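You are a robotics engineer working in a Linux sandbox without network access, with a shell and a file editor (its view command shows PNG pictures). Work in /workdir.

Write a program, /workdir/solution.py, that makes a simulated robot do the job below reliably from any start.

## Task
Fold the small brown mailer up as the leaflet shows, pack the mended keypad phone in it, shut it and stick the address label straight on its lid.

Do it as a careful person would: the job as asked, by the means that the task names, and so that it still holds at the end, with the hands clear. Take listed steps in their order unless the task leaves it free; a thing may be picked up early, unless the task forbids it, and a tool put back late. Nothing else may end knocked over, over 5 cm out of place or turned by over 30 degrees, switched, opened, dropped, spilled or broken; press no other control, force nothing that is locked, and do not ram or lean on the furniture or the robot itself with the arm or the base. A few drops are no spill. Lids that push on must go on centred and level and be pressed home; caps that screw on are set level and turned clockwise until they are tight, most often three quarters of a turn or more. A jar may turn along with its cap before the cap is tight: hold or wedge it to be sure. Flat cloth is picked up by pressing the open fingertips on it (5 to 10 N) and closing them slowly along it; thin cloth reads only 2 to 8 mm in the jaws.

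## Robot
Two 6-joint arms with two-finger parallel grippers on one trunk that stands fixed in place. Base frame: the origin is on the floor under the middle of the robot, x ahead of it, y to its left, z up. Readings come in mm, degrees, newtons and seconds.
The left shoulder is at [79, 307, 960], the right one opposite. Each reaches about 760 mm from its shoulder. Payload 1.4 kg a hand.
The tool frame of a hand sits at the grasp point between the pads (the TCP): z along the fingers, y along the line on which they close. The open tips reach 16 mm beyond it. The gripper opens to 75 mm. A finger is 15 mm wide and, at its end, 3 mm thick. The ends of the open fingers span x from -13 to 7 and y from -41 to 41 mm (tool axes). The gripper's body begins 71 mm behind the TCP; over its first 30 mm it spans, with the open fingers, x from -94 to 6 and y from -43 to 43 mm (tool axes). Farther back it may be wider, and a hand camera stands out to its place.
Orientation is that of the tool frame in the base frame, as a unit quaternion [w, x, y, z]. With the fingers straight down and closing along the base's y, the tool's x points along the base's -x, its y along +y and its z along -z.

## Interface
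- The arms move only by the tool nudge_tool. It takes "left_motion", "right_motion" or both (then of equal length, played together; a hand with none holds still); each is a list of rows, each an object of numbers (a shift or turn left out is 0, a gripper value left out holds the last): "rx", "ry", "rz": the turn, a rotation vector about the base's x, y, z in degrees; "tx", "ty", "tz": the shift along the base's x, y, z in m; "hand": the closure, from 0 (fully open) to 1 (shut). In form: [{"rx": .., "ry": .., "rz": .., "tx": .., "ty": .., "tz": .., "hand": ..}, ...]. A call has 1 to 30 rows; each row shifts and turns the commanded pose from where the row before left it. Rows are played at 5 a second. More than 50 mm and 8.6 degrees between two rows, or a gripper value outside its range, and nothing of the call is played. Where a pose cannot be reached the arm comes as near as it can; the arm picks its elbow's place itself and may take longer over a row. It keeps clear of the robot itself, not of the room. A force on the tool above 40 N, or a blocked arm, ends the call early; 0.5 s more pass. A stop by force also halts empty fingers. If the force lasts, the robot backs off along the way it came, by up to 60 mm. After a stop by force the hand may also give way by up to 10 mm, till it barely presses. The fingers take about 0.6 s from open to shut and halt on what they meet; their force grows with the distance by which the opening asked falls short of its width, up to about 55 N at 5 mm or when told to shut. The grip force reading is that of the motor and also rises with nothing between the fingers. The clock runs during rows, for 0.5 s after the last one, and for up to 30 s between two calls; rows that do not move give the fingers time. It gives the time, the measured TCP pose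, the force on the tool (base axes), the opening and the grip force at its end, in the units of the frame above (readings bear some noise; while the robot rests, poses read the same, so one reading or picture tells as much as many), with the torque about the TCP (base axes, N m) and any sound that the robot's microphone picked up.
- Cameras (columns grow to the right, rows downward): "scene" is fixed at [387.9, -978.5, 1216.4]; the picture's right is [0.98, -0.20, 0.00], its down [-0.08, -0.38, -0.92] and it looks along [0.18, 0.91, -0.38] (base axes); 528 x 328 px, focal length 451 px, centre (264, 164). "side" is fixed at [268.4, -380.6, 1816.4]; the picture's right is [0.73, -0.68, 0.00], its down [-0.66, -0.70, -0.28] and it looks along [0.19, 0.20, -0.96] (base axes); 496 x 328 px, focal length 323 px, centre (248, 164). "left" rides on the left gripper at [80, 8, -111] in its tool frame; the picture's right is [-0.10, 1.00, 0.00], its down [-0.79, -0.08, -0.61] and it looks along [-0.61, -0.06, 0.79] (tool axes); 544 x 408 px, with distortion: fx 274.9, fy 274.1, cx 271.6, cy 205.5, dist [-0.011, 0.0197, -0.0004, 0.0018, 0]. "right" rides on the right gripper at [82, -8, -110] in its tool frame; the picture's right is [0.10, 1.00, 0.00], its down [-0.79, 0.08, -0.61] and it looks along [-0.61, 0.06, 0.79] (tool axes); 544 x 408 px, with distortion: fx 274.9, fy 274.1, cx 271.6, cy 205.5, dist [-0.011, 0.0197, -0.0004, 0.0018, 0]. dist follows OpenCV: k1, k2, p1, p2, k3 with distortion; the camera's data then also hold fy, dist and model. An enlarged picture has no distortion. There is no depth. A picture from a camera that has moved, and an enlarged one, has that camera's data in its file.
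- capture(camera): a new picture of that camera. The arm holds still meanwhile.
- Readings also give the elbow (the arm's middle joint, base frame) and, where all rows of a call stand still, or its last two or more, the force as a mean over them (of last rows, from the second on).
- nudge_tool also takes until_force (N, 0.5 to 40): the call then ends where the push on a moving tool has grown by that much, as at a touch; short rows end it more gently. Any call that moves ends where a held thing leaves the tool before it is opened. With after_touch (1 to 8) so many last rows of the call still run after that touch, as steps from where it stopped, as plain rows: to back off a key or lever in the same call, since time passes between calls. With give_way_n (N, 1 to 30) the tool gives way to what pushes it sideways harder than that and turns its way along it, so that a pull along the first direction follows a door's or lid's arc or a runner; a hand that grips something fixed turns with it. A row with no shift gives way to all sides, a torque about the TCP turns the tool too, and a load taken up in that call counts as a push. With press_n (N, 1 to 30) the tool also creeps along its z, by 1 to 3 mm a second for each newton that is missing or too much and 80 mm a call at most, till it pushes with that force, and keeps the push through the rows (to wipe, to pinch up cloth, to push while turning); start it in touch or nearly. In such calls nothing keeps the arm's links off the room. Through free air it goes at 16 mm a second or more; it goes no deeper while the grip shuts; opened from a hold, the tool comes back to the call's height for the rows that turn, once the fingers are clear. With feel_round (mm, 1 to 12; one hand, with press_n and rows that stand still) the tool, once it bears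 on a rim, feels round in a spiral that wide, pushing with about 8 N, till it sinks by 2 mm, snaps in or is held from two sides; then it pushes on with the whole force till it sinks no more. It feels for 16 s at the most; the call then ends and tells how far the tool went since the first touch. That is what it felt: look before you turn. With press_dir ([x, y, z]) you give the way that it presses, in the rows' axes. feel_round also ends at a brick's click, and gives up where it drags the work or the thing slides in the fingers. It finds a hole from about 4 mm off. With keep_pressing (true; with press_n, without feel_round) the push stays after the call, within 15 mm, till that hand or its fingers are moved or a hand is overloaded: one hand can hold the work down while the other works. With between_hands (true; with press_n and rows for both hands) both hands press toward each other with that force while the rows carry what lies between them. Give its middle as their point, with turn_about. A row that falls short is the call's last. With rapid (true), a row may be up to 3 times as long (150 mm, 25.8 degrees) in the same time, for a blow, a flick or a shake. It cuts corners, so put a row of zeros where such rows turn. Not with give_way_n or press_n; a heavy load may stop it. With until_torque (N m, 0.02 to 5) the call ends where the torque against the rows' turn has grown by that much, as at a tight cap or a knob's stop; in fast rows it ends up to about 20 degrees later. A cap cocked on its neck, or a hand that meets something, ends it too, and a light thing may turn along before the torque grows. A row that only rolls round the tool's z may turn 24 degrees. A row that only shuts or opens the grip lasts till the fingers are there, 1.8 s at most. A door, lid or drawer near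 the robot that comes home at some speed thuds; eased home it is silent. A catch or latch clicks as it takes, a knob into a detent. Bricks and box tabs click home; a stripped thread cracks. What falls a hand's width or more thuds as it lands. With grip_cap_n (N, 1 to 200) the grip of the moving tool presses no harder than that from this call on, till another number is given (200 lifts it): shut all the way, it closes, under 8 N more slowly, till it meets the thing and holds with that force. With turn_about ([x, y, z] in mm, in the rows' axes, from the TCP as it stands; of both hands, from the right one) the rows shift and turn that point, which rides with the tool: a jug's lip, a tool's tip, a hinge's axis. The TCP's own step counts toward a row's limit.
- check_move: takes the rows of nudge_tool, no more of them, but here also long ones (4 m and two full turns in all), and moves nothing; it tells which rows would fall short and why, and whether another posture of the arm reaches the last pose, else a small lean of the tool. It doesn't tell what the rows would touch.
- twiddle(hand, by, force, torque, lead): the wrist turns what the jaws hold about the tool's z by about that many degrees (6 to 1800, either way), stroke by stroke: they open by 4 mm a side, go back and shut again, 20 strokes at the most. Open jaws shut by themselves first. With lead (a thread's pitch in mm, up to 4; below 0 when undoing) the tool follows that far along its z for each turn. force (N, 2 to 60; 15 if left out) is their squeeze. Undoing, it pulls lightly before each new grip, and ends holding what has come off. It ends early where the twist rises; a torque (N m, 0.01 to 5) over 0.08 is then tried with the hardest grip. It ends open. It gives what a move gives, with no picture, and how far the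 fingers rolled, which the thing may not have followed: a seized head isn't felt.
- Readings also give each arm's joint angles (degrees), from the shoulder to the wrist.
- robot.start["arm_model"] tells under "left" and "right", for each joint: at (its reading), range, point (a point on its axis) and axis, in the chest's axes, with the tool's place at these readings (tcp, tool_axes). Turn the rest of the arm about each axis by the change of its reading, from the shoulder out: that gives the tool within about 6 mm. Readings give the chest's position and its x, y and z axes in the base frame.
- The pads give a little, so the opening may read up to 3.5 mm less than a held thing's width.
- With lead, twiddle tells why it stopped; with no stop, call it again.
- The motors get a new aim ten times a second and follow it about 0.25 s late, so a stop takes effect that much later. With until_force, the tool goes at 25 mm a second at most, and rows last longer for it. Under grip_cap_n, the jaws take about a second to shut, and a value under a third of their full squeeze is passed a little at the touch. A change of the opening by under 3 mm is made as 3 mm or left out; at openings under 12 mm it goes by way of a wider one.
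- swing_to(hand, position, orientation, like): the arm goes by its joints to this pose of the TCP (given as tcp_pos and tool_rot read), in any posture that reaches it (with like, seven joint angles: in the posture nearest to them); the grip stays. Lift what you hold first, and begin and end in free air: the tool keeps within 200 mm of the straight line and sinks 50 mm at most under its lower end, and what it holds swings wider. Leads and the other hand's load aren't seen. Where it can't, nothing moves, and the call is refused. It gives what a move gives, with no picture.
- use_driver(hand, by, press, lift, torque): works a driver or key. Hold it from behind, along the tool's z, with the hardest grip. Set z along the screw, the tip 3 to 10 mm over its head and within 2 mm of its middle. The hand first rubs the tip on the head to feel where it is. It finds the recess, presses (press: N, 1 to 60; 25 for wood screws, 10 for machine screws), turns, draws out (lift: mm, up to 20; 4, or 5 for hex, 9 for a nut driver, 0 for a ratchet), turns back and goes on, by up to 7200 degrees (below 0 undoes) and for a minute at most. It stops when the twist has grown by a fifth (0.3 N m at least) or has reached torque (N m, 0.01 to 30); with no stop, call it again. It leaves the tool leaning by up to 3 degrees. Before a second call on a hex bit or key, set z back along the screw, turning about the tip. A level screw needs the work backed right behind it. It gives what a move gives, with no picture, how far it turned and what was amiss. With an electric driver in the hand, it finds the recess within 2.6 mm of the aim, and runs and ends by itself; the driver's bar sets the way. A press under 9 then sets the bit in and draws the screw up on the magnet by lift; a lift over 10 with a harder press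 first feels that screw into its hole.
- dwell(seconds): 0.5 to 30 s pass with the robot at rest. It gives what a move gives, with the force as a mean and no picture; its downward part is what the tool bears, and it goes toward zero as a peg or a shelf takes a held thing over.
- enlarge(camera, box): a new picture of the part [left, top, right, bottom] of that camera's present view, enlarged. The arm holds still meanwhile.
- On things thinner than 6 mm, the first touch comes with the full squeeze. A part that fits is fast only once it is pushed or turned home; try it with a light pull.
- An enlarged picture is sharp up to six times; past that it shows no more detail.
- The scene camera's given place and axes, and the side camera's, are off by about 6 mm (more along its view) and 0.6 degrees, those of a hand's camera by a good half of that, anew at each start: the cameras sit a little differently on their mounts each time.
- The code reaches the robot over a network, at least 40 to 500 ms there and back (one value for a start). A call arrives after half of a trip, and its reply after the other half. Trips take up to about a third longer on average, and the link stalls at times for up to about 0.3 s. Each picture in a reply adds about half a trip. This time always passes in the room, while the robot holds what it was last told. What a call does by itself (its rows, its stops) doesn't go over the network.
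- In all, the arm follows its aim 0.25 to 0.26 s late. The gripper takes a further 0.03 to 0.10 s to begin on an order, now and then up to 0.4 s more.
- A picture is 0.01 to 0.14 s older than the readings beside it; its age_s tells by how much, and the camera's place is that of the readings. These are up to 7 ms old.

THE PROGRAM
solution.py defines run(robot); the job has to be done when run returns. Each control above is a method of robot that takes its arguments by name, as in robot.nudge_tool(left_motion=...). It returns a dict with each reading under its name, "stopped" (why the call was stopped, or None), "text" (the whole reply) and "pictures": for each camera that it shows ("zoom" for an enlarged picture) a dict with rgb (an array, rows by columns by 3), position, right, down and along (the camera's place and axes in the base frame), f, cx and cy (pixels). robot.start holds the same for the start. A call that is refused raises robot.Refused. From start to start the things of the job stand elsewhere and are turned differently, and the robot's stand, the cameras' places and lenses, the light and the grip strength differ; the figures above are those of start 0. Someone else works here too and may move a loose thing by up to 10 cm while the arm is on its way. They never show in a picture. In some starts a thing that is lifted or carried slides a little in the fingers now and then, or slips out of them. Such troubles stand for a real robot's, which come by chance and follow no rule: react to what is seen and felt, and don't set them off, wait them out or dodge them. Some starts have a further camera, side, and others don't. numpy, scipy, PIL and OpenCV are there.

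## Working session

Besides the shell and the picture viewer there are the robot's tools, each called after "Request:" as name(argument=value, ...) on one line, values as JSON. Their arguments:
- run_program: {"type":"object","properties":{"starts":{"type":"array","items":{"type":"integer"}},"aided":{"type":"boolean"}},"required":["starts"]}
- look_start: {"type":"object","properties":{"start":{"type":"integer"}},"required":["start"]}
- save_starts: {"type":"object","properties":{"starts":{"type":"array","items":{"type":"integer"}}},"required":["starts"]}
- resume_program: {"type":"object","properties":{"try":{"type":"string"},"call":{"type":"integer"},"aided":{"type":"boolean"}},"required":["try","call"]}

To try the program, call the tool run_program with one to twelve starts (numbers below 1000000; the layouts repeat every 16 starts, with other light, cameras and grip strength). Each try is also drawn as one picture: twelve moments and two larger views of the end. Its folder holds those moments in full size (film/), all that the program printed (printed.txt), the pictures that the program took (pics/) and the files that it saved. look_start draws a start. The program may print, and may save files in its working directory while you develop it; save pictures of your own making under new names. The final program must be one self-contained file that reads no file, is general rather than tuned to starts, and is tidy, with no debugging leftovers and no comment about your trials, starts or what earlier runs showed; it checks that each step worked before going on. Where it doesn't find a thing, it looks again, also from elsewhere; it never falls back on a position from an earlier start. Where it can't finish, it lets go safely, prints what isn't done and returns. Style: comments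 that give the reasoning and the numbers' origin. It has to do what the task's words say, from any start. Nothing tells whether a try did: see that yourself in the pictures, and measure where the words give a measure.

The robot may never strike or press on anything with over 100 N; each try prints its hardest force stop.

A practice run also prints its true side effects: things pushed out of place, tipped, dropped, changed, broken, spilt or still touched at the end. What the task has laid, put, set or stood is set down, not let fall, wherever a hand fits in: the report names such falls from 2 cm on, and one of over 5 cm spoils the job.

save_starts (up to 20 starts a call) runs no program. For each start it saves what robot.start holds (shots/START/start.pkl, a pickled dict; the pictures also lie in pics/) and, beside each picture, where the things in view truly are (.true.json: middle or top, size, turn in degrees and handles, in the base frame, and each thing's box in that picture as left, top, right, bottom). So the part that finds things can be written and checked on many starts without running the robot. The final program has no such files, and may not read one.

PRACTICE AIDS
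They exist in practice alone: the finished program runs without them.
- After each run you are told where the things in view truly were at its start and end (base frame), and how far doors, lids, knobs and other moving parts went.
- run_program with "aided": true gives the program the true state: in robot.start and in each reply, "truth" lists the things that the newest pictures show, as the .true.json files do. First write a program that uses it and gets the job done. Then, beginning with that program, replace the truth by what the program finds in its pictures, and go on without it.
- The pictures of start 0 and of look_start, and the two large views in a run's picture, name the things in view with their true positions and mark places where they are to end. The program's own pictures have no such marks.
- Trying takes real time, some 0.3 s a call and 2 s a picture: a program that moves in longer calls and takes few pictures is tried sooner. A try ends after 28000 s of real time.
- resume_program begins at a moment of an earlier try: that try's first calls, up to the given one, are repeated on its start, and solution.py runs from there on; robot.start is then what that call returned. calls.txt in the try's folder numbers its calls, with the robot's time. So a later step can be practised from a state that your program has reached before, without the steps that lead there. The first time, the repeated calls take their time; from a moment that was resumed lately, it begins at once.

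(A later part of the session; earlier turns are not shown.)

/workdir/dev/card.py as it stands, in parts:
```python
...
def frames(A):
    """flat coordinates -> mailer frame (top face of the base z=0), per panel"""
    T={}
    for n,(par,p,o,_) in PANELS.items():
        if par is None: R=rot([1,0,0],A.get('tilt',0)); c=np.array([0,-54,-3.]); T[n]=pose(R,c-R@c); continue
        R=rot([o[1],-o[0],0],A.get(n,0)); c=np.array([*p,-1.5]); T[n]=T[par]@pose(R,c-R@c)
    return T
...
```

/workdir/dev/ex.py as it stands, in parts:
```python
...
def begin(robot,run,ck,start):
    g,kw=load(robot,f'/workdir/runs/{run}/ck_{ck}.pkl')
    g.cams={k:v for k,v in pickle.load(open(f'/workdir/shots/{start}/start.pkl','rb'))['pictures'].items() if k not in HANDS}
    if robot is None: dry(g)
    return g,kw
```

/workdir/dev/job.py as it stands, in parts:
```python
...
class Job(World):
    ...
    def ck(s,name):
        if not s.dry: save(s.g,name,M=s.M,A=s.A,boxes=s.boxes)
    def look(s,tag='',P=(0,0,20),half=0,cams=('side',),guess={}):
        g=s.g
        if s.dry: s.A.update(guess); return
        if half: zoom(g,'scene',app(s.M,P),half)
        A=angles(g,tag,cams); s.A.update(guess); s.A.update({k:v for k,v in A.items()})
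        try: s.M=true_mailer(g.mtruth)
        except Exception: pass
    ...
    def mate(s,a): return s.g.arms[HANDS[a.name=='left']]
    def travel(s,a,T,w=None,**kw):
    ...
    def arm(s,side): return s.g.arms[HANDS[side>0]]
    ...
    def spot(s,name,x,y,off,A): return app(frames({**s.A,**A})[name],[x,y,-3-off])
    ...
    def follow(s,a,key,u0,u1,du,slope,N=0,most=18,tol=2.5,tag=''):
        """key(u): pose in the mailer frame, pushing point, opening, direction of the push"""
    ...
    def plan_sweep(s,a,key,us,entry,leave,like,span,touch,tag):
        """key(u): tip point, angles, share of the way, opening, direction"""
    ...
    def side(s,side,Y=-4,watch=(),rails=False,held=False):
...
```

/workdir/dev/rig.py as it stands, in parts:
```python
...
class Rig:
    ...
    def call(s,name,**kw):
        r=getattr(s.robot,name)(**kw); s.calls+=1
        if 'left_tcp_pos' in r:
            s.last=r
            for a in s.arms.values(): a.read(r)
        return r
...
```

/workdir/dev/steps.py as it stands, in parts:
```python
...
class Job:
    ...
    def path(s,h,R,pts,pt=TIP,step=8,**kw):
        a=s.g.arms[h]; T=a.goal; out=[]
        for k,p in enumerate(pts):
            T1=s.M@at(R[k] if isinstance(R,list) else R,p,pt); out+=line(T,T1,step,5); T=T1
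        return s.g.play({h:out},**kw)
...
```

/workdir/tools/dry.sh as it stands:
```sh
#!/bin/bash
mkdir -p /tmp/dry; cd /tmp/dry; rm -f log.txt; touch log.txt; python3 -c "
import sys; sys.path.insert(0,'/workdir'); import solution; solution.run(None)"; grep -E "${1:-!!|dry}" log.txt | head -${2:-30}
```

```bash
cd /workdir && cat dev/base.py dev/rig.py dev/geo.py dev/card.py dev/ex.py dev/plan.py dev/blank.py
```

```text
import numpy as np, cv2, time, pickle
from scipy.spatial.transform import Rotation as Rot
np.set_printoptions(precision=1,suppress=True,linewidth=200)
HANDS=('left','right')
def rot(axis,deg):
    a=np.asarray(axis,float); return cv2.Rodrigues(a/np.linalg.norm(a)*np.radians(deg))[0]
def rv2R(v): return cv2.Rodrigues(np.asarray(v,float))[0]
def R2rv(R): return Rot.from_matrix(R).as_rotvec()
def pose(R=None,p=(0,0,0)):
    T=np.eye(4); T[:3,3]=p
    if R is not None: T[:3,:3]=R
    return T
def inv(T): return pose(T[:3,:3].T,-T[:3,:3].T@T[:3,3])
def app(T,P): return np.asarray(P,float)@T[:3,:3].T+T[:3,3]
def q2R(q): return Rot.from_quat([q[1],q[2],q[3],q[0]]).as_matrix()
def read_pose(r,h): return pose(q2R(r[h+'_tool_rot']),r[h+'_tcp_pos'])
def diff(A,B): return np.r_[A[:3,3]-B[:3,3],R2rv(A[:3,:3]@B[:3,:3].T)]
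def pd(d): return np.r_[d[:3],np.degrees(d[3:])]
DOWN=np.diag([-1.,1,-1])
IDX=[0,1,3,4,5,6]
class Kin:
    def __init__(s,m):
        s.at=np.radians(m['at'])[IDX]; s.lim=np.radians(m['range'])[IDX]
        s.pt=np.array(m['point'])[IDX]+[0,0,960]; s.ax=np.array(m['axis'])[IDX]; s.ax/=np.linalg.norm(s.ax,axis=1)[:,None]
        s.T0=pose(Rot.from_matrix(np.array(m['tool_axes']).T).as_matrix(),np.array(m['tcp'])+[0,0,960])
    def chain(s,q):
        R=np.eye(3);p=np.zeros(3);pts=np.empty((6,3));axs=np.empty((6,3));Ts=[]
        for i in range(6):
            pts[i]=R@s.pt[i]+p;axs[i]=R@s.ax[i]
            R=R@rv2R(s.ax[i]*(q[i]-s.at[i])); p=pts[i]-R@s.pt[i]; Ts.append(pose(R,p))
        return Ts[-1]@s.T0,pts,axs,Ts
    def fk(s,q): return s.chain(q)[0]
    def jac(s,q):
        T,pts,axs,_=s.chain(q); return T,np.vstack([np.cross(axs,T[:3,3]-pts).T,axs.T])
    def ik(s,T,q,iters=40,clip=True):
        W=np.array([1,1,1,200,200,200.]); q=np.array(q,float)
        for _ in range(iters):
            Tq,J=s.jac(q); e=diff(T,Tq)*W
            if np.abs(e).max()<0.01: break
            J=J*W[:,None]; dq=np.linalg.solve(J.T@J+np.eye(6)*10,J.T@e)
            q=q+dq*min(1,0.4/np.abs(dq).max())
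            if clip: q=np.clip(q,s.lim[:,0],s.lim[:,1])
        return q,np.linalg.norm(diff(T,s.fk(q))*W)
def read_q(r,h): return np.radians(r[h+'_joint angles'])[IDX]
def tool(z,x=None,y=None):
    z=np.array(z,float); z/=np.linalg.norm(z)
    if x is not None:
        x=np.array(x,float); x-=z*(x@z); x/=np.linalg.norm(x); y=np.cross(z,x)
    else:
        y=np.array(y,float); y-=z*(y@z); y/=np.linalg.norm(y); x=np.cross(y,z)
    return np.stack([x,y,z],1)
def campose(c): return pose(Rot.from_matrix(np.stack([c['right'],c['down'],c['along']],1)).as_matrix(),c['position'])
def project(c,T,P):
    d=app(inv(T),P); x=d[...,0]/d[...,2]; y=d[...,1]/d[...,2]
    if 'dist' in c:
        k1,k2,p1,p2,k3=c['dist']; r2=np.minimum(x*x+y*y,3); k=1+k1*r2+k2*r2*r2+k3*r2**3
        x,y=x*k+2*p1*x*y+p2*(r2+2*x*x), y*k+p1*(r2+2*y*y)+2*p2*x*y
    return np.stack([c['f']*x+c['cx'],c.get('fy',c['f'])*y+c['cy']],-1),d[...,2]
from blank import *
TABLE=740.; CARD=3.
RAD=np.pi/180
SAG=np.array([0,.045,-.07,.72,.85,0])*RAD
SLACK=np.array([-.165,-.07,-.04,-.02,-.06,-.03])*RAD
BAND=np.array([.2,1.0,.95,.75,.7,.6])*RAD
KP=np.array([80,80,80,10,10,10.])
TIP=np.array([0,0,16.])
def interp(A,B,n):
    d=diff(B,A); return [pose(rv2R(d[3:]*k/n)@A[:3,:3],A[:3,3]+d[:3]*k/n) for k in range(1,n+1)]
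def line(A,B,step=30,turn=6):
    d=diff(B,A); return interp(A,B,int(max(1,np.ceil(np.linalg.norm(d[:3])/step),np.ceil(np.linalg.norm(d[3:])/RAD/turn))))
def at(R,p,pt=TIP): return pose(R,np.asarray(p,float)-R@np.asarray(pt,float))
class Arm:
    def __init__(s,name,st):
        s.name=name; s.kin=Kin(st['arm_model'][name]); s.side=1 if name=='left' else -1
        s.q=s.kin.ik(read_pose(st,name),read_q(st,name),clip=False)[0]
        s.qc=s.q.copy(); s.Tc=read_pose(st,name)
        s.X=inv(s.Tc)@campose(st['pictures'][name])
        s.x=np.zeros(18); s.x[16]=-0.9; s.setcal(s.x)
        s.bias=np.zeros(6); s.band=BAND.copy(); s.P=np.tile(np.diag([.4,.2])**2*RAD**2,(6,1,1)); s.extra=np.zeros(6)
        s.dir=np.zeros(6); s.goal=s.pose(); s.qg=s.q.copy(); s.width=st[name+'_width']; s.grip=0.
    def setcal(s,x):
        s.x=x; O=pose(None,s.kin.pt[0]); s.base=O@pose(rv2R(x[15:18]*RAD),x[12:15])@inv(O); s.zero=x[:6]*RAD; s.mount=s.X@pose(rv2R(x[9:12]*RAD),x[6:9])
    def gravity(s,q):
        T,pts,axs,_=s.kin.chain(q)
        c=np.array([(pts[1]+pts[2])/2,(pts[2]+pts[3])/2,pts[4],pts[5],app(T,[-45,0,-110])]); m=np.array([1.47,.98,.47,.40,.55])
        d=((c[None]-pts[:,None])*(m*(np.arange(1,6)>=np.arange(6)[:,None]))[...,None]).sum(1)/1000
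        return -9.81*(axs[:,0]*d[:,1]-axs[:,1]*d[:,0])
    def load(s,q,qc):
        d=qc-q-s.bias; b=s.bandat(q); return KP*(d-np.clip(d,-b,b))
    def bend(s,q,qc): return SAG*(s.gravity(q)-s.load(q,qc))+SLACK*np.clip((qc-q)/BAND,-1,1)
    def stiffness(s,pt,n):
        T,J=s.kin.jac(s.q); t=J.T@np.r_[n,np.cross(T[:3,:3]@pt,n)]; return 1000/(t*t*(1/KP+SAG)).sum()
    def felt(s,pt=TIP):
        T,J=s.kin.jac(s.q); A=(J[:3]+np.cross(J[3:].T,T[:3,:3]@pt).T).T/1000; w=1/(KP*BAND)
        return np.linalg.lstsq(A*w[:,None],s.load(s.q,s.qc)*w,rcond=None)[0]
    def pose(s): return s.base@s.kin.fk(s.q+s.zero+s.bend(s.q,s.qc))
    def tip(s): return app(s.pose(),TIP)
    def solve(s,T,seed):
        o=s.zero+SAG*s.gravity(seed); q,e=s.kin.ik(inv(s.base)@T,seed+o); return q-s.zero-SAG*s.gravity(q),e
    def bandat(s,q):
        d=s.band.copy(); d[1]+=0.13*RAD*(abs(s.gravity(q)[1])-7); return d
    def plan(s,path,forces):
        qs=s.q.copy(); sg=s.dir.copy(); q=s.qg; out=[]; s.moved=np.zeros(6); s.worst=0
        for T,F in zip(path,forces):
            q,e=s.solve(T,q); s.worst=max(s.worst,e); dq=q-SLACK*np.sign(q-qs)*0-qs; mv=np.abs(dq)>0.12*RAD
            s.moved=np.where(mv&(np.sign(dq)!=sg),0,s.moved)+np.abs(dq)*mv
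            sg=np.where(mv,np.sign(dq),sg); qs=np.where(mv,q,qs)
            J=s.kin.jac(q)[1]; r=T[:3,:3]@(F[3:] if len(F)>3 else TIP); F=F[:3]
            out.append(q+s.bias+s.extra+sg*(s.bandat(q)*0.9-SLACK)+(J.T@np.r_[F,np.cross(r,F)])/1000*(1/KP+SAG))
        s.dir=sg; s.qg=q; s.goal=path[-1]; s.push=forces[-1]
        return out
    def read(s,r):
        s.q0=s.q; s.q=s.kin.ik(read_pose(r,s.name),read_q(r,s.name),clip=False)[0]; s.width=r[s.name+'_width']; s.force=np.array(r[s.name+'_ft_force'])
    def resync(s,r):
        s.Tc=read_pose(r,s.name); s.qc=s.q.copy(); s.qg=s.q.copy(); s.goal=s.pose(); s.dir=np.zeros(6)
    def learn(s):
        d=s.bandat(s.q)
        if np.abs(s.qc-s.q-s.bias-s.dir*d).max()>4*RAD: log('  !! off its command',s.name,(s.qc-s.q)/RAD)
        for i in range(6):
            s.P[i]+=np.diag([.12,.03])**2*RAD**2
            if s.moved[i]>0.8*RAD:
                H=np.array([1,s.dir[i]]); k=s.P[i]@H/(H@s.P[i]@H+(.2*RAD)**2); e=s.qc[i]-s.q[i]-s.bias[i]-s.dir[i]*d[i]
                e=np.clip(e,-RAD,RAD); s.bias[i]+=k[0]*e; s.band[i]+=k[1]*e; s.P[i]-=np.outer(k,H@s.P[i])
class Rig:
    def __init__(s,robot):
        s.robot=robot; st=robot.start; s.arms={h:Arm(h,st) for h in HANDS}; s.calls=0; s.last=st; s.cams={k:v for k,v in st["pictures"].items() if k not in HANDS}; s.left=s.arms['left']; s.right=s.arms['right']
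    def __getstate__(s): return {k:v for k,v in s.__dict__.items() if k not in('robot',)}
    def call(s,name,**kw):
        r=getattr(s.robot,name)(**kw); s.calls+=1
        if 'left_tcp_pos' in r:
            s.last=r
            for a in s.arms.values(): a.read(r)
        return r
    def capture(s,cam):
        r=s.call('capture',camera=cam); s.truth=r.get('truth'); return r['pictures'][cam]
    def play(s,paths,grip={},force={},free=True,rest=1,again=4,**kw):
        """paths: hand -> list of true tool poses; grip: hand -> opening mm (or list); force: hand -> N the tip exerts (or list)"""
        n=max(len(p) for p in paths.values()); cmd={}; gr={}; full={}; Fs={}; idx=[]
        for h,p in paths.items():
            a=s.arms[h]; p=list(p)+[p[-1]]*(n-len(p)); F=np.array(force.get(h,[0,0,0]),float); F=np.tile(F,(n,1)) if F.ndim==1 else np.vstack([F]+[F[-1:]]*(n-len(F)))
            full[h]=p; Fs[h]=F; qs=a.plan(p,F); cmd[h]=[a.Tc]+[a.kin.fk(q) for q in qs]; a.qc=qs[-1]
            if a.worst>2: log('  !! %s short by %.0f'%(h,a.worst)); assert a.worst<15
            g=grip.get(h); g=[a.grip]*n if g is None else [1-g/75]*n if np.isscalar(g) else [1-v/75 for v in list(g)+[g[-1]]*(n-len(g))]
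            gr[h]=np.clip(g,0,1); a.grip=gr[h][-1]; a.Tc=cmd[h][-1]
        rows={h:[] for h in paths}
        for k in range(n):
            ds={h:diff(cmd[h][k+1],cmd[h][k]) for h in paths}
            m=int(max(max(np.ceil(np.linalg.norm(d[:3])/49),np.ceil(np.linalg.norm(d[3:])/RAD/8.5),1) for d in ds.values()))
            idx+=[k]*m
            for h,d in ds.items():
                rows[h]+=[dict(zip(('tx','ty','tz','rx','ry','rz','hand'),map(float,np.r_[d[:3]/m/1000,d[3:]/RAD/m,gr[h][k]])))]*m
        for h in paths: rows[h]+=[{'hand':float(gr[h][-1])}]*rest
        N=len(rows[h])
        for k in range(0,N,30):
            r=s.call('nudge_tool',**{h+'_motion':rows[h][k:k+30] for h in paths},**kw)
            note=[l for l in r.get('text','').split('\n') if l and not l.startswith(('t:','left_','right_','chest')) and 'joints allow' not in l]
            note=[l for l in note if not l.startswith('stops so far')]
            if note: log('  note#%d'%s.calls,' | '.join(note)[:600])
            if r['stopped']:
                for h,a in s.arms.items():
                    if h not in paths and np.any(getattr(a,'push',0)): full[h]=[a.goal]*n; gr[h]=np.full(n,a.grip); Fs[h]=np.tile(a.push,(n,1))
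                    a.resync(r)
                if 'left the tool' in r['stopped'] and again:
                    i=(idx+[n-1]*30)[k+int(r['stopped'].split('row ')[1].split()[0])-1]
                    return s.play({h:full[h][i:] for h in full},{h:list(75*(1-gr[h][i:])) for h in full},{h:Fs[h][i:] for h in full},False,rest,again-1,**kw)
                break
        if free and not r['stopped']:
            for h in paths: s.arms[h].learn()
        return r
    def move(s,goals,step=30,turn=6,**kw):
        return s.play({h:line(s.arms[h].goal,T,step,turn) for h,T in goals.items()},**kw)
    def err(s,h,pt=TIP):
        a=s.arms[h]; return app(a.pose(),pt)-app(a.goal,pt)
    def settle(s,hands,tol=1.2,n=4,mask=(1,1,1),force={},**kw):
        for _ in range(n):
            todo=[h for h in hands if np.linalg.norm(s.err(h)*mask)>tol]
            if not todo: return True
            for h in todo:
                a=s.arms[h]; e=a.qg-SLACK*a.dir-a.q
                a.extra+=np.where(e*a.dir>0,e,0)
            s.play({h:[s.arms[h].goal] for h in todo},free=False,force=force,**kw)
        return False
    def views(s,h,M,n=7,seed=0):
        a=s.arms[h]; rng=np.random.default_rng(seed); c=app(M,[0,30,0]); out=[]; cand=[]
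        while len(cand)<60:
            az=rng.uniform(-30,110)*-a.side; R=rot([0,0,1],az)@rot([0,1,0],-rng.uniform(-15,45))@rot([1,0,0],rng.uniform(-30,30))@DOWN
            al=R@np.array([-0.45,0,0.89]); p=c+[*rng.uniform(-40,40,2),0]-al*rng.uniform(200,290)/-al[2]-R@np.array([80,0,-111.])
            if p[2]<860 or p[0]<200 or p[0]>520 or p[1]*a.side>330: continue
            T=pose(R,p); q,e=a.solve(T,a.q)
            if e>1 or np.min(np.minimum(q-a.kin.lim[:,0],a.kin.lim[:,1]-q))<0.15: continue
            cand.append((T,q))
        Q=np.array([q for _,q in cand]); Q=(Q-Q.mean(0))/Q.std(0); pick=[int(np.argmax((Q**2).sum(1)))]
        while len(pick)<n: pick.append(int(np.argmax(np.min([((Q-Q[k])**2).sum(1) for k in pick],0))))
        pick.sort(key=lambda k:cand[k][1][5])
        return [cand[k][0] for k in pick]
    def calibrate(s,M):
        obs=[]
        for h,a in s.arms.items():
            for T in s.views(h,M):
                s.move({h:T},step=40,turn=7,grip={h:0},rest=2); c=s.capture(h)
                Tc,med,n=fit_cam(c,inv(M)@a.pose()@a.mount)
                if med<0.3 and n>100: obs.append((a,a.q+a.bend(a.q,a.qc),Tc,fit_cam.info))
                else: log('  bad view',h,med,n)
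            s.home([h])
        M=s.solve_cal(M,obs); return M
    def solve_cal(s,M0,obs):
        sig=np.r_[2,2,1,np.tile(np.r_[[2]*6,3,3,3,.3,.3,.3,10,10,5,1,1,1],2)]; x0=np.zeros(39); x0[3+16]=x0[21+16]=-0.9; x=x0.copy()
        for it in range(4):
            M=M0@pose(rot([0,0,1],x[2]),[x[0],x[1],0]); A=[];b=[];R=[]
            for k,a in enumerate(s.arms.values()): a.setcal(x[3+18*k:21+18*k].copy())
            for a,q,Tc,info in obs:
                T,J=a.kin.jac(q+a.zero); T=a.base@T; C=T@a.mount
                def local(J,p0): return np.vstack([C[:3,:3].T@(J[:3]+np.cross(J[3:].T,C[:3,3]-p0).T),C[:3,:3].T@J[3:]*200])
                Jq=local(J,T[:3,3])*RAD; B=np.zeros((6,39)); k=3+18*HANDS.index(a.name); unit=np.diag([1,1,1,RAD,RAD,RAD])
                B[:,k:k+18]=np.hstack([Jq,np.diag([1,1,1]+[200*RAD]*3),local(unit,a.kin.pt[0])])
                JM=np.zeros((6,3));JM[:3,:2]=M[:3,:2];JM[5,2]=RAD; B[:,:3]=-local(JM,M[:3,3])
                D=inv(C)@M@Tc; e=np.r_[D[:3,3],R2rv(D[:3,:3])*200]
                Lw=np.linalg.inv(np.linalg.cholesky(np.linalg.inv(info)*.36+Jq@Jq.T*.05**2+np.eye(6)*.01))
                A.append(Lw@B);b.append(Lw@e);R.append(pd(diff(M@Tc@inv(a.mount),T)))
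            x=x+np.linalg.lstsq(np.vstack(A+[np.diag(1/sig)]),np.concatenate(b+[(x0-x)/sig]),rcond=None)[0]
        for a in s.arms.values(): a.goal=a.pose(); a.qg=a.q.copy(); log('cal',a.name,a.x)
        log('cal rms',np.round(np.sqrt((np.array(R)**2).mean(0)),2).tolist(),len(obs))
        return M
    def home(s,hands=HANDS):
        s.move({h:pose(s.arms[h].goal[:3,:3],np.r_[s.arms[h].goal[:2,3],max(s.arms[h].goal[2,3],920)]) for h in hands},step=40,rest=0)
        s.move({h:pose(DOWN,[280,s.arms[h].side*400,980]) for h in hands},step=45,turn=7)
LOG=[]
def log(*a):
    with open('log.txt','a') as f: print(*a,file=f)
def save(rig,name,**kw):
    pickle.dump((rig,kw),open(f'ck_{name}.pkl','wb')); log('== checkpoint',name,'call',rig.calls,'t',rig.last['t'])
def load(robot,path):
    rig,kw=pickle.load(open(path,'rb')); rig.robot=robot; return rig,kw
def true_mailer(truth):
    m=[t for t in truth if t['name']=='small brown mailer'][0]
    return pose(rot([0,0,1],m['yaw']),m['centre'][:2]+[TABLE+CARD])
def fit_fixed(c,M):
    """fixed camera's pose in the world from the flat blank"""
    return M@fit_cam(c,inv(M)@campose(c))[0]
SHORT={'right ':'R','left ':'L','front ':'f','back ':'b','inner wall':'in','outer wall':'out','wall top':'top','lid wing':'wing','tuck flap':'tuck','fwall':'front','bwall':'back'}
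def angles(g,tag='',cams=('side',)):
    A={};m=None
    for c in cams:
        g.capture(c)
        for t in g.truth or []:
            if 'now' in t:
                n=t['name'][19:]
                for k,v in SHORT.items(): n=n.replace(k,v)
                A[n]=int(t['now'])
            if t['name']=='small brown mailer': m=t; g.mtruth=[t]
    log('   [%s #%d]'%(tag,g.calls),m and (m['centre'],m['yaw'],m['tilt']),' '.join('%s=%d'%kv for kv in sorted(A.items()) if abs(kv[1])>0),'| seen',len(A))
< truncated lines 252-260 >
... in (-1,1):
        for z in (13,5,-5,-17,-30,-44,-60):
            th=3+(16-z)*0.2; x0=-13-max(0,4-z)*1.05 if z<10 else -5
            for x in np.linspace(6-th/2,x0+th/2,int(max(2,(6-x0)/max(th,8)+1))): S.append([x,sy*(w/2+th/2),z,th/2+1])
    for x in (-80,-56,-32,-8):
        for y in (-36,-12,12,36): S.append([x,y,-82,15])
    for z in (-110,-135,-160,-185): S.append([-44,0,z,31])
    for x in (0,20,40,60): S.append([x,0,-113,7])
    S.append([88,0,-120,24])
    return np.array(S)
def body(a,q,w):
    T,pts,axs,_=a.kin.chain(q); S=hand_spheres(w); out=[np.c_[app(T,S[:,:3]),S[:,3]]]
    c=app(T,[-44,0,-169]); d=pts[4]-c; d-=T[:3,2]*(d@T[:3,2]); d/=np.linalg.norm(d)
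    out.append([[*(c+d*50),33],[*(c+d*70),33],[*pts[3],42],[*((pts[3]+pts[4])/2),35]])
    out.append([[*(pts[3]+(pts[2]-pts[3])*t),40] for t in (.2,.4,.6,.8,1)])
    return np.vstack(out)
def gap(A,B): 
    D=np.linalg.norm(A[:,None,:3]-B[None,:,:3],axis=2)-A[:,None,3]-B[None,:,3]; i,j=np.unravel_index(D.argmin(),D.shape); return D[i,j],i,j
def reach(a,T):
    best=None
    for q0 in (np.radians([-35*a.side,20,100,60,90,0]),a.q):
        q,e=a.kin.ik(T,q0,iters=60)
        m=np.min(np.minimum(q-a.kin.lim[:,0],a.kin.lim[:,1]-q))/RAD-e
        if best is None or m>best[1]: best=(q,m)
        if e<1: break
    return best
class Dry:
    """stands in for the robot: reports reach and clearance only"""
    class Refused(Exception): pass
def dry(g):
    def call(name,**kw):
        g.calls+=1
        if name=='nudge_tool':
            for a in g.arms.values(): a.q=a.qg.copy(); a.width=75*(1-a.grip); a.force=np.zeros(3)
            d,i,j=gap(*[body(a,a.q,a.width) for a in g.arms.values()])
            m=[np.min(np.minimum(a.q-a.kin.lim[:,0],a.kin.lim[:,1]-a.q))/RAD for a in g.arms.values()]
            if d<25 or min(m)<6: log('  dry #%d gap %.0f (%d,%d) margins %.0f %.0f'%(g.calls,d,i,j,*m),g.left.q/RAD,g.right.q/RAD)
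        return dict(g.last,pictures={k:None for k in('left','right','side','scene','zoom')},truth=[],stopped=None)
    g.call=call
    for a in g.arms.values(): a.learn=lambda:0
def body_gap(B):
    return np.min(np.hypot(np.maximum(B[:,0]-170,0),np.maximum(B[:,2]-852,0))-B[:,3])
def quality(a,Ts,w=75,other=None):
    m=99
    for T in Ts:
        q,e=reach(a,T); B=body(a,q,w); m=min(m,e,body_gap(B))
        if other is not None: m=min(m,gap(B,other)[0]-8)
        if m<-5: break
    return m
from card import *
def hold_rot(side,lean,back,spin):
    """side +1: right hand. lean: body towards own side; back: body towards the robot; spin 0: camera towards the robot, 90: camera outwards"""
    return rot([1,0,0],back)@rot([0,1,0],side*lean)@rot([0,0,1],side*spin)@tool([0,0,-1],x=[0,-1,0])
def rate(a,M,items,w=0,other=None,tipskip=14):
    """items: (tool pose in mailer frame, angles, panels to skip)"""
    out=dict(reach=99,body=99,card=99,other=99,table=99); worst=None
    for T,A,skip in items:
        q,e=reach(a,M@T); out['reach']=min(out['reach'],e)
        if e<-3: break
        B=body(a,q,w); out['body']=min(out['body'],body_gap(B))
        if other is not None: out['other']=min(out['other'],gap(B,other)[0])
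        Bm=np.c_[app(inv(M),B[:,:3]),B[:,3]]; loc=app(inv(T),Bm[:,:3]); Bm=Bm[loc[:,2]<16-tipskip]
        out['table']=min(out['table'],(Bm[:,2]-Bm[:,3]+3).min())
        c=card_gap(Bm,A,skip); n=min(c,key=c.get)
        if c[n]<out['card']: out['card']=c[n]; worst=n
    return {k:int(v) for k,v in out.items()},worst
from rig import *
# name: parent, point on the crease, outward direction when flat, outline (flat coordinates)
def _panels():
    P={'base':(None,None,None,[(-93,-54),(93,-54),(93,54),(-93,54)]),
       'front':('base',(0,-54),(0,-1),[(-90.8,-54),(-90.8,-102),(-11,-102),(-8,-94),(0,-91),(8,-94),(11,-102),(90.8,-102),(90.8,-54)]),
       'back':('base',(0,54),(0,1),[(90.8,54),(90.8,101.7),(-90.8,101.7),(-90.8,54)]),
       'lid':('back',(0,102),(0,1),[(82.4,102),(82.4,206.5),(-82.4,206.5),(-82.4,102)]),
       'tuck':('lid',(0,207),(0,1),[(77.5,207),(77.5,228.5),(75.2,235.8),(70.8,242),(64.6,246.2),(57.5,248.4),(-57.5,248.4),(-64.6,246.2),(-70.8,242),(-75.2,235.8),(-77.5,228.5),(-77.5,207)])}
    ear=[(90,57.3),(137,57.3),(140,60.5),(140,84.4),(114,98.4),(90,100)]
    half={'fear':('front',90,[(x,-y) for x,y in ear[::-1]]),'bear':('back',90,ear),
          'out':('base',93,[(93,-55.1),(141,-55.1),(141,55.1),(93,55.1)]),
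          'top':('out',141,[(141,-51.6),(148,-51.3),(148,51.3),(141,51.6)]),
          'in':('top',148,[(148,-51.3),(194.3,-48.5),(194.3,-38),(196.4,-36.5),(196.4,-20.5),(194.3,-19),(194.3,19),(196.4,20.5),(196.4,36.5),(194.3,38),(194.3,48.5),(148,51.3)]),
          'wing':('lid',82,[(82,105.5),(89,106.8),(100,113.9),(109.6,126.3),(116.4,139.3),(121,149.3),(121,186.5),(82,200.2)])}
    for S,s in (('R',1),('L',-1)):
        for n,(par,x,poly) in half.items(): P[S+n]=(S+par if par in half else par,(s*x,0),(s,0),[(s*a,b) for a,b in poly[::s]])
    return {n:(a,b,c,np.array(d,float)) for n,(a,b,c,d) in P.items()}
PANELS=_panels(); CREASES=[n for n in PANELS if n!='base']
def frames(A):
    """flat coordinates -> mailer frame (top face of the base z=0), per panel"""
    T={}
    for n,(par,p,o,_) in PANELS.items():
        if par is None: R=rot([1,0,0],A.get('tilt',0)); c=np.array([0,-54,-3.]); T[n]=pose(R,c-R@c); continue
        R=rot([o[1],-o[0],0],A.get(n,0)); c=np.array([*p,-1.5]); T[n]=T[par]@pose(R,c-R@c)
    return T
def poly_dist(poly,p):
    a=poly[None]; e=np.roll(poly,-1,0)[None]-a; d=p[:,None]-a
    t=np.clip((d*e).sum(2)/(e*e).sum(2),0,1); D=np.linalg.norm(d-t[...,None]*e,axis=2).min(1)
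    cr=((a[...,1]>p[:,None,1])!=(a[...,1]+e[...,1]>p[:,None,1]))&(d[...,0]<e[...,0]*d[...,1]/np.where(e[...,1]==0,1,e[...,1]))
    return np.where(cr.sum(1)%2==1,0,D)
def card_gap(B,A,skip=()):
    """B: spheres in the mailer frame; per panel clearance"""
    out={}
    for n,T in frames(A).items():
        if n in skip: continue
        p=app(inv(T),B[:,:3]); out[n]=(np.hypot(poly_dist(PANELS[n][3],p[:,:2]),np.maximum(np.abs(p[:,2]+1.5)-1.5,0))-B[:,3]).min()
    return out
from geo import *
import os
def begin(robot,run,ck,start):
    g,kw=load(robot,f'/workdir/runs/{run}/ck_{ck}.pkl')
    g.cams={k:v for k,v in pickle.load(open(f'/workdir/shots/{start}/start.pkl','rb'))['pictures'].items() if k not in HANDS}
    if robot is None: dry(g)
    return g,kw
from ex import *
Z=np.array([0,0,1.])
def shift(T,d): return pose(T[:3,:3],T[:3,3]+d)
def poses(R,p,pt):
    R=np.asarray(R); p=np.asarray(p,float)-(R@np.asarray(pt,float)[...,None])[...,0]
    T=np.zeros(p.shape[:-1]+(4,4)); T[...,:3,:3]=R; T[...,:3,3]=p; T[...,3,3]=1; return T
FRONT=tool([0,0,-1],x=[0,-1,0])
def hand_rot(side,lbs):
    lbs=np.asarray(lbs,float); e=lbs.reshape(-1,3)[:,[1,0,2]]*[1,side,side]
    return (Rot.from_euler('XYZ',e,degrees=True).as_matrix()@FRONT).reshape(lbs.shape[:-1]+(3,3))
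WRIST=np.array([-44,0,-166.3])
def ik_many(a,T):
    """joint angles, margin to the limits in degrees, and the points of elbow and J4"""
    s=a.side; R=T[...,:3,:3]; W=R@WRIST+T[...,:3,3]-[60,300*s,960]
    phi=np.arctan2(W[...,1],W[...,0]); u=np.stack([np.cos(phi),np.sin(phi),0*phi],-1); v=np.cross(Z,u)
    z=R[...,2]; x=R[...,0]; q5=np.arccos(np.clip(-s*(z*v).sum(-1),-1,1)); p=np.arctan2((z*u).sum(-1),z[...,2])%(2*np.pi)
    n=u*np.cos(p)[...,None]-Z*np.sin(p)[...,None]; e=u*np.sin(p)[...,None]+Z*np.cos(p)[...,None]
    q6=np.arctan2(-(x*np.cross(-s*z,n)*-1).sum(-1),(x*n).sum(-1))
    J4=W-74*e; r=(J4*u).sum(-1)-20; h=J4[...,2]; c=(r*r+h*h-264**2-252.2**2)/(2*264*252.2); b=np.arccos(np.clip(c,-1,1))
    q2=np.arctan2(r,h)-np.arctan2(252.2*np.sin(b),264+252.2*np.cos(b)); q3=b+13.76*RAD
    q=np.stack([-s*phi,q2,q3,p-q2-q3,q5,q6],-1)
    m=np.minimum(q-a.kin.lim[:,0],a.kin.lim[:,1]-q).min(-1)/RAD; m=np.minimum(m,(516.2-np.hypot(r,h))/2)
    O=np.array([60,300*s,960.]); elbow=O+u*(20+264*np.sin(q2))[...,None]+Z*264*np.cos(q2)[...,None]
    return q,m,elbow,J4+O,W+O,n
def _hand():
    S=[]
    for sy in (-1,1):
        for z in (13,5,-5,-17,-30,-44,-60):
            th=3+(16-z)*0.2; x0=-13-max(0,4-z)*1.05 if z<10 else -5
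            for x in np.linspace(6-th/2,x0+th/2,int(max(2,(6-x0)/max(th,8)+1))): S.append([x,sy*th/2,z,th/2+1,sy,0 if z>-10 else 3])
    for x in (-80,-56,-32,-8):
        for y in (-30,-10,10,30): S.append([x,y,-85,15,0,6])
    for z in (-110,-135,-160,-185): S.append([-44,0,z,31,0,10])
    for x in (0,20,40,60): S.append([x,0,-113,7,0,12])
    S.append([88,0,-120,22,0,8])
    return np.array(S)
HAND=_hand(); FINGER=np.r_[HAND[:,4]!=0,[False]*8]; RADII=np.r_[HAND[:,3],33,33,42,40,40,40,40,40]; NEED=np.r_[HAND[:,5],[12]*8]
def shape(a,T,w):
    q,m,elbow,J4,W,n=ik_many(a,T); L=HAND[:,:3]+np.asarray(w,float)[...,None,None]/2*HAND[:,4:5]*[0,1,0]
    P=L@np.swapaxes(T[...,:3,:3],-1,-2)+T[...,None,:3,3]
    arm=[W-n*45,W-n*70]+[J4+(elbow-J4)*t for t in (0,.2,.4,.6,.8,1)]
    return np.concatenate([P,np.stack(arm,-2)],-2),m
def _field(poly):
    lo=poly.min(0)-70; n=np.ceil(poly.max(0)+70-lo).astype(int)
    G=np.stack(np.meshgrid(np.arange(n[0]),np.arange(n[1]),indexing='ij'),-1).reshape(-1,2)+lo
    return lo,poly_dist(poly,G).reshape(n).astype(np.float32)
FIELD={n:_field(p[3]) for n,p in PANELS.items()}
def panel_gap(P,F,n):
    p=app(inv(F),P); lo,D=FIELD[n]; ij=np.clip(np.rint(p[...,:2]-lo).astype(int),0,np.array(D.shape)-1)
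    return np.hypot(D[ij[...,0],ij[...,1]],np.maximum(np.abs(p[...,2]+1.5)-1.5,0))
def box_gap(P,B,half): return np.linalg.norm(np.maximum(np.abs(app(inv(B),P))-half,0),axis=-1)
class World:
    def __init__(s,M): s.M=M; s.A={}; s.boxes={'trunk':(pose(None,[0,0,426]),np.array([168,900,426]))}
    def room(s,a,T,w,states,touch=(),other=None,why=False):
        """T: [N,K] poses in the base frame; spare clearance per candidate"""
        P,m=shape(a,T,w); r=RADII+NEED; out={'reach':(m-6).min(-1)*1.5}
        for n,(B,half) in s.boxes.items(): out[n]=(box_gap(P,B,half)-r-(4 if n=='trunk' else 10)).min((-1,-2))
        out['table']=(P[...,2]-TABLE-r)[...,NEED>0].min((-1,-2))
        for k,A in enumerate(states):
            for n,F in frames(A).items():
                if abs(F[2,2]-1)<1e-3 and abs(F[2,3])<3: continue
                d=panel_gap(P[:,k%P.shape[1],None] if len(states)>1 else P,s.M@F,n)-r
                d=(np.where(NEED==0,99,d+12*FINGER) if n in touch else np.where(NEED==0,d+8,d)).min((-1,-2)); out[n]=np.minimum(out.get(n,99),d)
        if other is not None:
            tree=other; out['other']=np.min([t.query(P[...,::1,:],distance_upper_bound=150)[0]-rr-RADII-14 for t,rr in tree],0).min((-1,-2))
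        if why: return {k:int(min(v[0],99)) for k,v in sorted(out.items(),key=lambda kv:kv[1][0])[:3]}
        return np.min(list(out.values()),0)
    def best(s,a,make,like,span,w,states,touch=(),other=None,tag='',enough=10,pull=6):
        like=np.array(like,float); span=np.array(span,float); rng=np.random.default_rng(0); X=like[None]; V=np.array([-1e9]); U=rng.uniform(-1,1,(200,len(like))); U[0]=0; keep=U[:0]
        for it in range(5):
            U=np.vstack([keep,U]); V=np.minimum(s.room(a,s.M@make(like+U*span),w,states,touch,other),enough)-pull*np.sqrt((U**2).mean(1))
            o=np.argsort(-V)[:10]; keep=U[o]
            if V[o[0]]>=enough: break
            U=np.clip(np.repeat(keep,8,0)+rng.normal(0,.25*.7**it,(80,len(like))),-1,1)*(span>0)
        x=like+keep[0]*span; T=s.M@make(x[None]); y=s.room(a,T,w,states,touch,other,True)
        log('  plan',tag,a.name,np.rint(x).astype(int),y); s.spare=min(y.values()); s.worst=min(y,key=y.get)
        assert s.spare>-15 and y.get('reach',0)>-6,y
        return T[0],x
from scipy.spatial import cKDTree
def cloud(a,T,w):
    P=shape(a,np.asarray(T),w)[0].reshape(-1,len(RADII),3)
    return [(cKDTree(P[:,(RADII>lo)&(RADII<=hi)].reshape(-1,3)),hi) for lo,hi in ((0,5),(5,10),(10,15),(15,22),(22,33),(33,42))]
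from base import *
from scipy.optimize import least_squares
# right half of the outline, from the front notch to the tuck flap's middle
HALF=[(0,-91.1),(5.6,-92.6),(9.6,-96.6),(11.1,-102),(90.8,-102),(90.8,-100),(114,-98.4),(140,-84.4),(140,-60.5),(137,-57.3),
      (137,-55.1),(142,-55.1),(142,-51.6),(194.3,-48.5),(194.3,-38),(196.4,-36.5),(196.4,-20.5),(194.3,-19),(194.3,19),(196.4,20.5),(196.4,36.5),(194.3,38),(194.3,48.5),(142,51.6),(142,55.1),(137,55.1),
      (137,57.3),(140,60.5),(140,84.4),(114,98.4),(90.8,100),(90.8,101.5),(83,101.5),(83,105.5),(89,106.8),(100,113.9),(109.6,126.3),(116.4,139.3),(121,149.3),(121,186.5),(82.4,200.2),(82.4,206.3),(77.5,206.3),(77.5,228.5),(75.2,235.8),(70.8,242),(64.6,246.2),(57.5,248.4),(0,248.4)]
OUT=np.array(HALF+[(-x,y) for x,y in HALF[-2:0:-1]])
def samples(poly,step=4,closed=True):
    P=[];N=[]
    for a,b in zip(poly,np.roll(poly,-1,0)):
        L=np.linalg.norm(b-a)
        if L<5: continue
        t=(b-a)/L; n=max(1,int(L/step))
        for k in range(n): P.append(a+(b-a)*(k+.5)/n);N.append([t[1],-t[0]])
    return np.array(P),np.array(N)
def brown(rgb):
    f=rgb.astype(np.float32)+4
    return np.log(f[...,0]/f[...,2])
def bil(img,uv):
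    return cv2.remap(img,uv[...,0].astype(np.float32),uv[...,1].astype(np.float32),cv2.INTER_LINEAR,borderMode=cv2.BORDER_REPLICATE)
def fit_cam(c,Tc,off=0.5,ret=False,outline=None):
    """Tc: camera pose in the blank frame (top face z=0)"""
    P,N=samples(OUT if outline is None else outline); P3=np.c_[P,0*P[:,0]]; Q3=np.c_[P+N,0*P[:,0]]; T3=np.c_[P+N[:,::-1]*[-1,1],0*P[:,0]]
    rgb=c['rgb'].astype(np.float32); H,W=rgb.shape[:2]
    B=cv2.GaussianBlur(brown(c['rgb']),(0,0),0.7); lum=cv2.GaussianBlur(rgb.mean(2),(0,0),1)
    dark=cv2.morphologyEx((rgb.max(2)<60).astype(np.uint8),cv2.MORPH_OPEN,np.ones((5,5))); dark=cv2.dilate(dark,np.ones((9,9))).astype(np.float32)
    D=cv2.GaussianBlur(rgb[...,0]-rgb[...,2],(0,0),0.6)
    for rng_ in (40,25,12,6,4,3,3):
        uv,z=project(c,Tc,P3); t=project(c,Tc,T3)[0]-uv; t/=np.linalg.norm(t,axis=1)[:,None]; n=t[:,::-1]*[1,-1]
        n*=np.sign(((project(c,Tc,Q3)[0]-uv)*n).sum(1))[:,None]
        ok=(z>20)&(uv[:,0]>4)&(uv[:,0]<W-4)&(uv[:,1]>4)&(uv[:,1]<H-4)
        s=np.arange(-rng_-1,rng_+1.01,0.25); pts=uv[:,None]+s[None,:,None]*n[:,None]-off
        pr=bil(D,pts); g=(pr[:,:-8]-pr[:,8:]); g=g*(bil(dark,pts)[:,4:-4]<0.5); sm=s[4:-4]
        k=g.argmax(1); gm=g.max(1); w=np.clip(g-0.6*gm[:,None],0,None)*(np.abs(sm[None]-sm[k][:,None])<2.5); d=(w*sm).sum(1)/(w.sum(1)+1e-9)
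        ok&=(gm>12)&(bil(dark,(uv+d[:,None]*n)[None])[0]<0.1)
        tgt=uv+d[:,None]*n
        def res(x): return ((project(c,Tc@pose(rv2R(x[3:]/200),x[:3]),P3[ok])[0]-tgt[ok])*n[ok]).sum(1)
        r=least_squares(res,np.zeros(6),loss='cauchy',f_scale=max(0.4,rng_/8))
        Tc=Tc@pose(rv2R(r.x[3:]/200),r.x[:3])
    e=res(r.x*0)
    fit_cam.info=r.jac.T@r.jac
    if ret: return Tc,P[ok],N[ok],e,np.abs(((project(c,Tc,Q3)[0]-uv)*n).sum(1))[ok]
    return Tc,np.median(np.abs(e)),ok.sum()
```

```bash
cd /workdir && cat runs/051_start10/log.txt | cut -c1-400 | head -80; ls view; ls runs | tail -5
```

```text
  plan lift right [25] {'tuck': 5, 'Rwing': 9, 'Rin': 12}
  plan hold left [31  4 35 32] {'other': 6, 'front': 6, 'Lin': 6}
  hold [-28.7   1.7   3.2] want [-30.6   4.3   0. ] [-5.6  1.7 22.8] [  1.7  -1.2 -16.1]
  at [193.3  -1.1  13.1] want [192.3  -6.   12.2] [-4.5 -2.1  2.5]
  follow  1>0(1.3N e2 p5 f0.8) 2>2(2.5N e-2 p5 f0.5)
   [scooped #482] ([431.0, 91.0, 741.0], -95.0, 0) Lbear=89 Lin=101 Lout=89 Ltop=77 Rbear=78 Rfear=90 Rin=36 Rout=9 Rtop=6 Rwing=20 back=88 front=89 | seen 12
  clamp 2.3
   [clamped #486] ([431.0, 91.0, 741.0], -95.0, 0) Lbear=89 Lin=101 Lout=89 Ltop=77 Rbear=78 Rfear=90 Rin=36 Rout=9 Rtop=6 back=88 front=89 | seen 12
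  follow  4>4(3.2N e0 p6 f-0.8) 5>6(3.5N e-20 p5 f0.2) 6>6(2.1N e-2 p5 f0.9) 7>6(1.9N e8 p5 f2.0) 7>6(3.6N e8 p5 f3.4) 7>6(5.3N e7 p4 f5.2) 7>7(6.8N e-6 p3 f5.2)
   [lifted #496] ([432.0, 91.0, 742.0], -94.0, 0) Lbear=89 Lin=101 Lout=89 Ltop=77 Rbear=90 Rfear=90 Rin=9 Rout=90 Rtop=-2 Rwing=88 back=84 front=89 | seen 12
   [rest #501] ([432.0, 91.0, 741.0], -94.0, 0) Lbear=89 Lin=101 Lout=89 Ltop=77 Rfear=90 Rin=24 Rout=40 Rtop=1 Rwing=48 back=87 front=89 lid=-1 | seen 12
== checkpoint lifted call 501 t 743.0
  plan side right [ 5  0 25] {'Rwing': -8, 'feeder': 5, 'label': 7}
  at [154.5   2.7  49.3] want [156.7  -4.   43.7] [-4.3 -0.9  2.8]
  guide 1.0:F-0,-0 e1,-1 w1 | 1.5:F-0,0 e-0,7 w1 | 2.0:F0,1 e-6,7 w0 | 3.0:F-0,1 e-19,10 w1 | 3.0:F-2,1 e-18,10 w0 | 3.0:F-3,1 e-18,10 w0
   [u 3 #511] ([434.0, 94.0, 741.0], -94.0, 0) Lbear=89 Lin=101 Lout=89 Ltop=77 Rbear=93 Rfear=94 Rin=2 Rout=90 Rtop=2 Rwing=86 back=87 front=89 | seen 12
  guide 3.5:F-4,0 e-15,6 w-1 | 3.5:F-5,-0 e-15,6 w-1 | 3.5:F-7,-1 e-14,6 w-1 | 4.0:F-8,-1 e-11,1 w1 | 4.0:F-8,-2 e-11,1 w1 | 4.0:F-8,-2 e-11,1 w1 | 5.0:F-8,-2 e-8,-3 w-0
   [u 5 #520] ([444.0, 111.0, 741.0], -92.0, 0) Lbear=89 Lin=101 Lout=89 Ltop=77 Rbear=109 Rfear=110 Rin=-8 Rout=91 Rtop=6 Rwing=79 back=87 front=89 | seen 12
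  guide 5.5:F-7,-3 e-12,-9 w1 | 5.5:F-7,-3 e-9,-9 w1 | 5.5:F-7,-3 e-9,-9 w1 | 6.0:F-7,-3 e-7,-12 w1 | 6.0:F-7,-4 e-6,-12 w1 | 6.0:F-7,-4 e-6,-12 w2
== checkpoint half call 526 t 769.8
   [before #530] ([419.0, 184.0, 741.0], -80.0, 0) Ltop=77 Lwing=-1 Rbear=85 Rfear=90 Rin=-1 Rout=55 Rwing=49 back=88 front=89 | seen 12
  note#531 heard: thud
   [upright #533] ([415.0, 261.0, 742.0], -87.0, 0) Lout=89 Ltop=77 Lwing=-1 Rbear=86 Rfear=90 Rin=5 Rout=61 Rtop=2 Rwing=49 back=88 front=89 | seen 12
0.0 [173.3  -4.9  11.2]
   [squeezed #536] ([416.0, 269.0, 741.0], -88.0, 0) Lout=89 Ltop=77 Lwing=-1 Rbear=85 Rfear=90 Rin=4 Rout=57 Rtop=1 Rwing=49 back=88 front=89 | seen 12
== checkpoint squeezed call 536 t 780.6
0.0 [ -7.3 -11.3 -10.2  -4.1   0.4   0.4] 40.1
   [roll 6 #539] ([417.0, 282.0, 741.0], -90.0, 0) Lin=101 Lout=89 Ltop=77 Lwing=-1 Rbear=84 Rfear=90 Rin=3 Rout=50 Rtop=1 Rwing=49 | seen 12
0.0 [  1.6 -18.4  -5.7  -5.6  -1.4   1.6] 40.2
   [roll 12 #542] ([419.0, 301.0, 741.0], -91.0, 0) Lin=101 Lout=89 Ltop=77 Lwing=-1 Rbear=84 Rfear=90 Rin=2 Rout=47 Rwing=49 | seen 12
  !! right short by 38
a.png
all_scene.png
all_side.png
b.png
blank_rect.npy
pnp.pkl
047_start10
048_start10
049_start10
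050_start10
051_start10
```

```bash
cd /workdir && cat >> dev/job.py <<'EOF'
    def unbend(s,side,to=-35):
        a=s.arm(side); o=s.mate(a); n='RL'[side<0]+'wing'; b=s.A[n]
        def key(u,off=4):
            A={n:-u}; return s.spot(n,side*113,168,-3-off,A),A,0,0,-frames({**s.A,**A})[n][:3,2]
        k0=key(-b,16); k1=key(-10,14)
        along,entry,leave,_,_=s.plan_sweep(a,key,np.linspace(-b,-to,5),[(k0[0]+Z*50,*k0[1:]),k0],[k1,(k1[0]+Z*50,*k1[1:])],[15,15,30,0,0,0],[15,15,60,0,0,0],(n,),n)
        s.travel(a,s.M@entry[0],0,grip_cap_n=20,rest=0); s.run(a,s.M@entry[1:],step=12,free=True)
        s.follow(a,along,-b-5,-to,25,.02,.5,most=5,tol=3); s.g.call('dwell',seconds=4); s.look(n,(side*90,50,100),60)
        s.run(a,[s.M@along(u)[0] for u in (10,)]+list(s.M@leave),step=12); s.look('rest',guess={n:0})
EOF
cat > solution.py <<'EOF'
import sys; sys.path.insert(0,'/workdir/dev')
from job import *
def run(robot):
    g,kw=begin(robot,'051_start10','lifted',10); j=Job(g,**kw); o=g.left
    j.unbend(1); j.ck('wing'); assert j.A['Rwing']<8
    j.side(1,watch=(3,5),held=True)
EOF
tools/dry.sh 'plan|!!|room|aim|want|dry'
```

```text
  plan Rwing right [17 18  5  0  0  0] {'tuck': 10, 'lid': 12, 'Rwing': 16}
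  plan side right [ 8  2 23] {'label': 9, 'lid': 9, 'tuck': 10}
  at [157.7  -3.4  44. ] want [156.7  -4.   43.7] [0. 0. 0.]
```

Request:
resume_program(try="051_start10", call=501, aided=true)

```text
start 10: the program ran to its end; ended at 802 s after 53 calls; force stops 0; side effects: post box right roll is still touched; picture: runs/052_start10/film.png
truly, at the start (base frame, mm): small brown mailer middle [401.0, 29.0, 741.0], turned -82.0 degrees; mended keypad phone middle [525.0, 246.0, 748.0], turned -43.0 degrees; small brown mailer inside top [405.0, 29.0, 743.0], turned -82.0 degrees; address label middle [524.0, -251.0, 815.0], turned -97.0 degrees; small brown mailer left inner wall middle [376.0, 199.0, 741.0], turned to 0.0 degrees (shut 90.0, open 0.0); small brown mailer left wall top middle [380.0, 172.0, 741.0], turned to 0.0 degrees (shut 90.0, open 0.0); label feeder middle [562.0, -256.0, 777.0], turned -97.0 degrees; small brown mailer left front ear middle [309.0, 130.0, 741.0], turned to -0.0 degrees (shut 90.0, open 0.0); small brown mailer left outer wall middle [384.0, 145.0, 741.0], turned to 0.0 degrees (shut 90.0, open 0.0); small brown mailer right inner wall middle [425.0, -141.0, 741.0], turned to 0.0 degrees (shut 90.0, open 0.0); small brown mailer right front ear middle [341.0, -94.0, 741.0], turned to -0.0 degrees (shut 90.0, open 0.0); small brown mailer right wall top middle [421.0, -115.0, 741.0], turned to 0.0 degrees (shut 90.0, open 0.0); small brown mailer left back ear middle [461.0, 151.0, 741.0], turned to 0.0 degrees (shut 90.0, open 0.0)
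truly, at the end (base frame, mm): small brown mailer middle [436.0, 117.0, 741.0], turned -90.0 degrees; mended keypad phone middle [448.0, 310.0, 748.0], turned 0.0 degrees; small brown mailer inside top [440.0, 117.0, 743.0], turned -90.0 degrees; address label middle [524.0, -251.0, 815.0], turned -97.0 degrees; small brown mailer right inner wall middle [437.0, 20.0, 795.0], turned to 77.3 degrees (shut 90.0, open 0.0); small brown mailer right wall top middle [437.0, -2.0, 785.0], turned to 28.9 degrees (shut 90.0, open 0.0); small brown mailer right outer wall middle [437.0, 11.0, 762.0], turned to 56.9 degrees (shut 90.0, open 0.0); small brown mailer right front ear middle [406.0, 27.0, 764.0], turned to 88.8 degrees (shut 90.0, open 0.0); small brown mailer right back ear middle [468.0, 26.0, 765.0], turned to 85.8 degrees (shut 90.0, open 0.0); small brown mailer right lid wing middle [496.0, 18.0, 843.0], turned to -5.1 degrees (shut 90.0, open 0.0); small brown mailer front wall middle [382.0, 117.0, 765.0], turned to 89.9 degrees (shut 90.0, open 0.0); small brown mailer back wall middle [491.0, 118.0, 766.0], turned to 88.3 degrees (shut 90.0, open 0.0); small brown mailer lid middle [494.0, 118.0, 842.0], turned to -0.9 degrees (shut 90.0, open 0.0); small brown mailer tuck flap middle [498.0, 117.0, 915.0], turned to -0.9 degrees (shut 90.0, open 0.0); small brown mailer left inner wall middle [436.0, 204.0, 767.0], turned to 101.5 degrees (shut 90.0, open 0.0); small brown mailer left wall top middle [436.0, 208.0, 790.0], turned to 77.4 degrees (shut 90.0, open 0.0)
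truly, parts that move: small brown mailer left inner wall turns from 90 (shut) to 0 (open) degrees: 0 at the start, 0 to 101.5 on the way, 101.5 at the end; small brown mailer left wall top turns from 90 (shut) to 0 (open) degrees: 0 at the start, 0 to 77.5 on the way, 77.4 at the end; small brown mailer left front ear turns from 90 (shut) to 0 (open) degrees: -0 at the start, -0 to -0 on the way, -0 at the end; small brown mailer left outer wall turns from 90 (shut) to 0 (open) degrees: 0 at the start, 0 to 89.5 on the way, 89.5 at the end; small brown mailer right inner wall turns from 90 (shut) to 0 (open) degrees: 0 at the start, 0 to 135.2 on the way, 77.3 at the end; small brown mailer right front ear turns from 90 (shut) to 0 (open) degrees: -0 at the start, -0 to 90.4 on the way, 88.8 at the end; small brown mailer right wall top turns from 90 (shut) to 0 (open) degrees: 0 at the start, -2 to 59.2 on the way, 28.9 at the end; small brown mailer left back ear turns from 90 (shut) to 0 (open) degrees: 0 at the start, 0 to 89.5 on the way, 89.5 at the end
```

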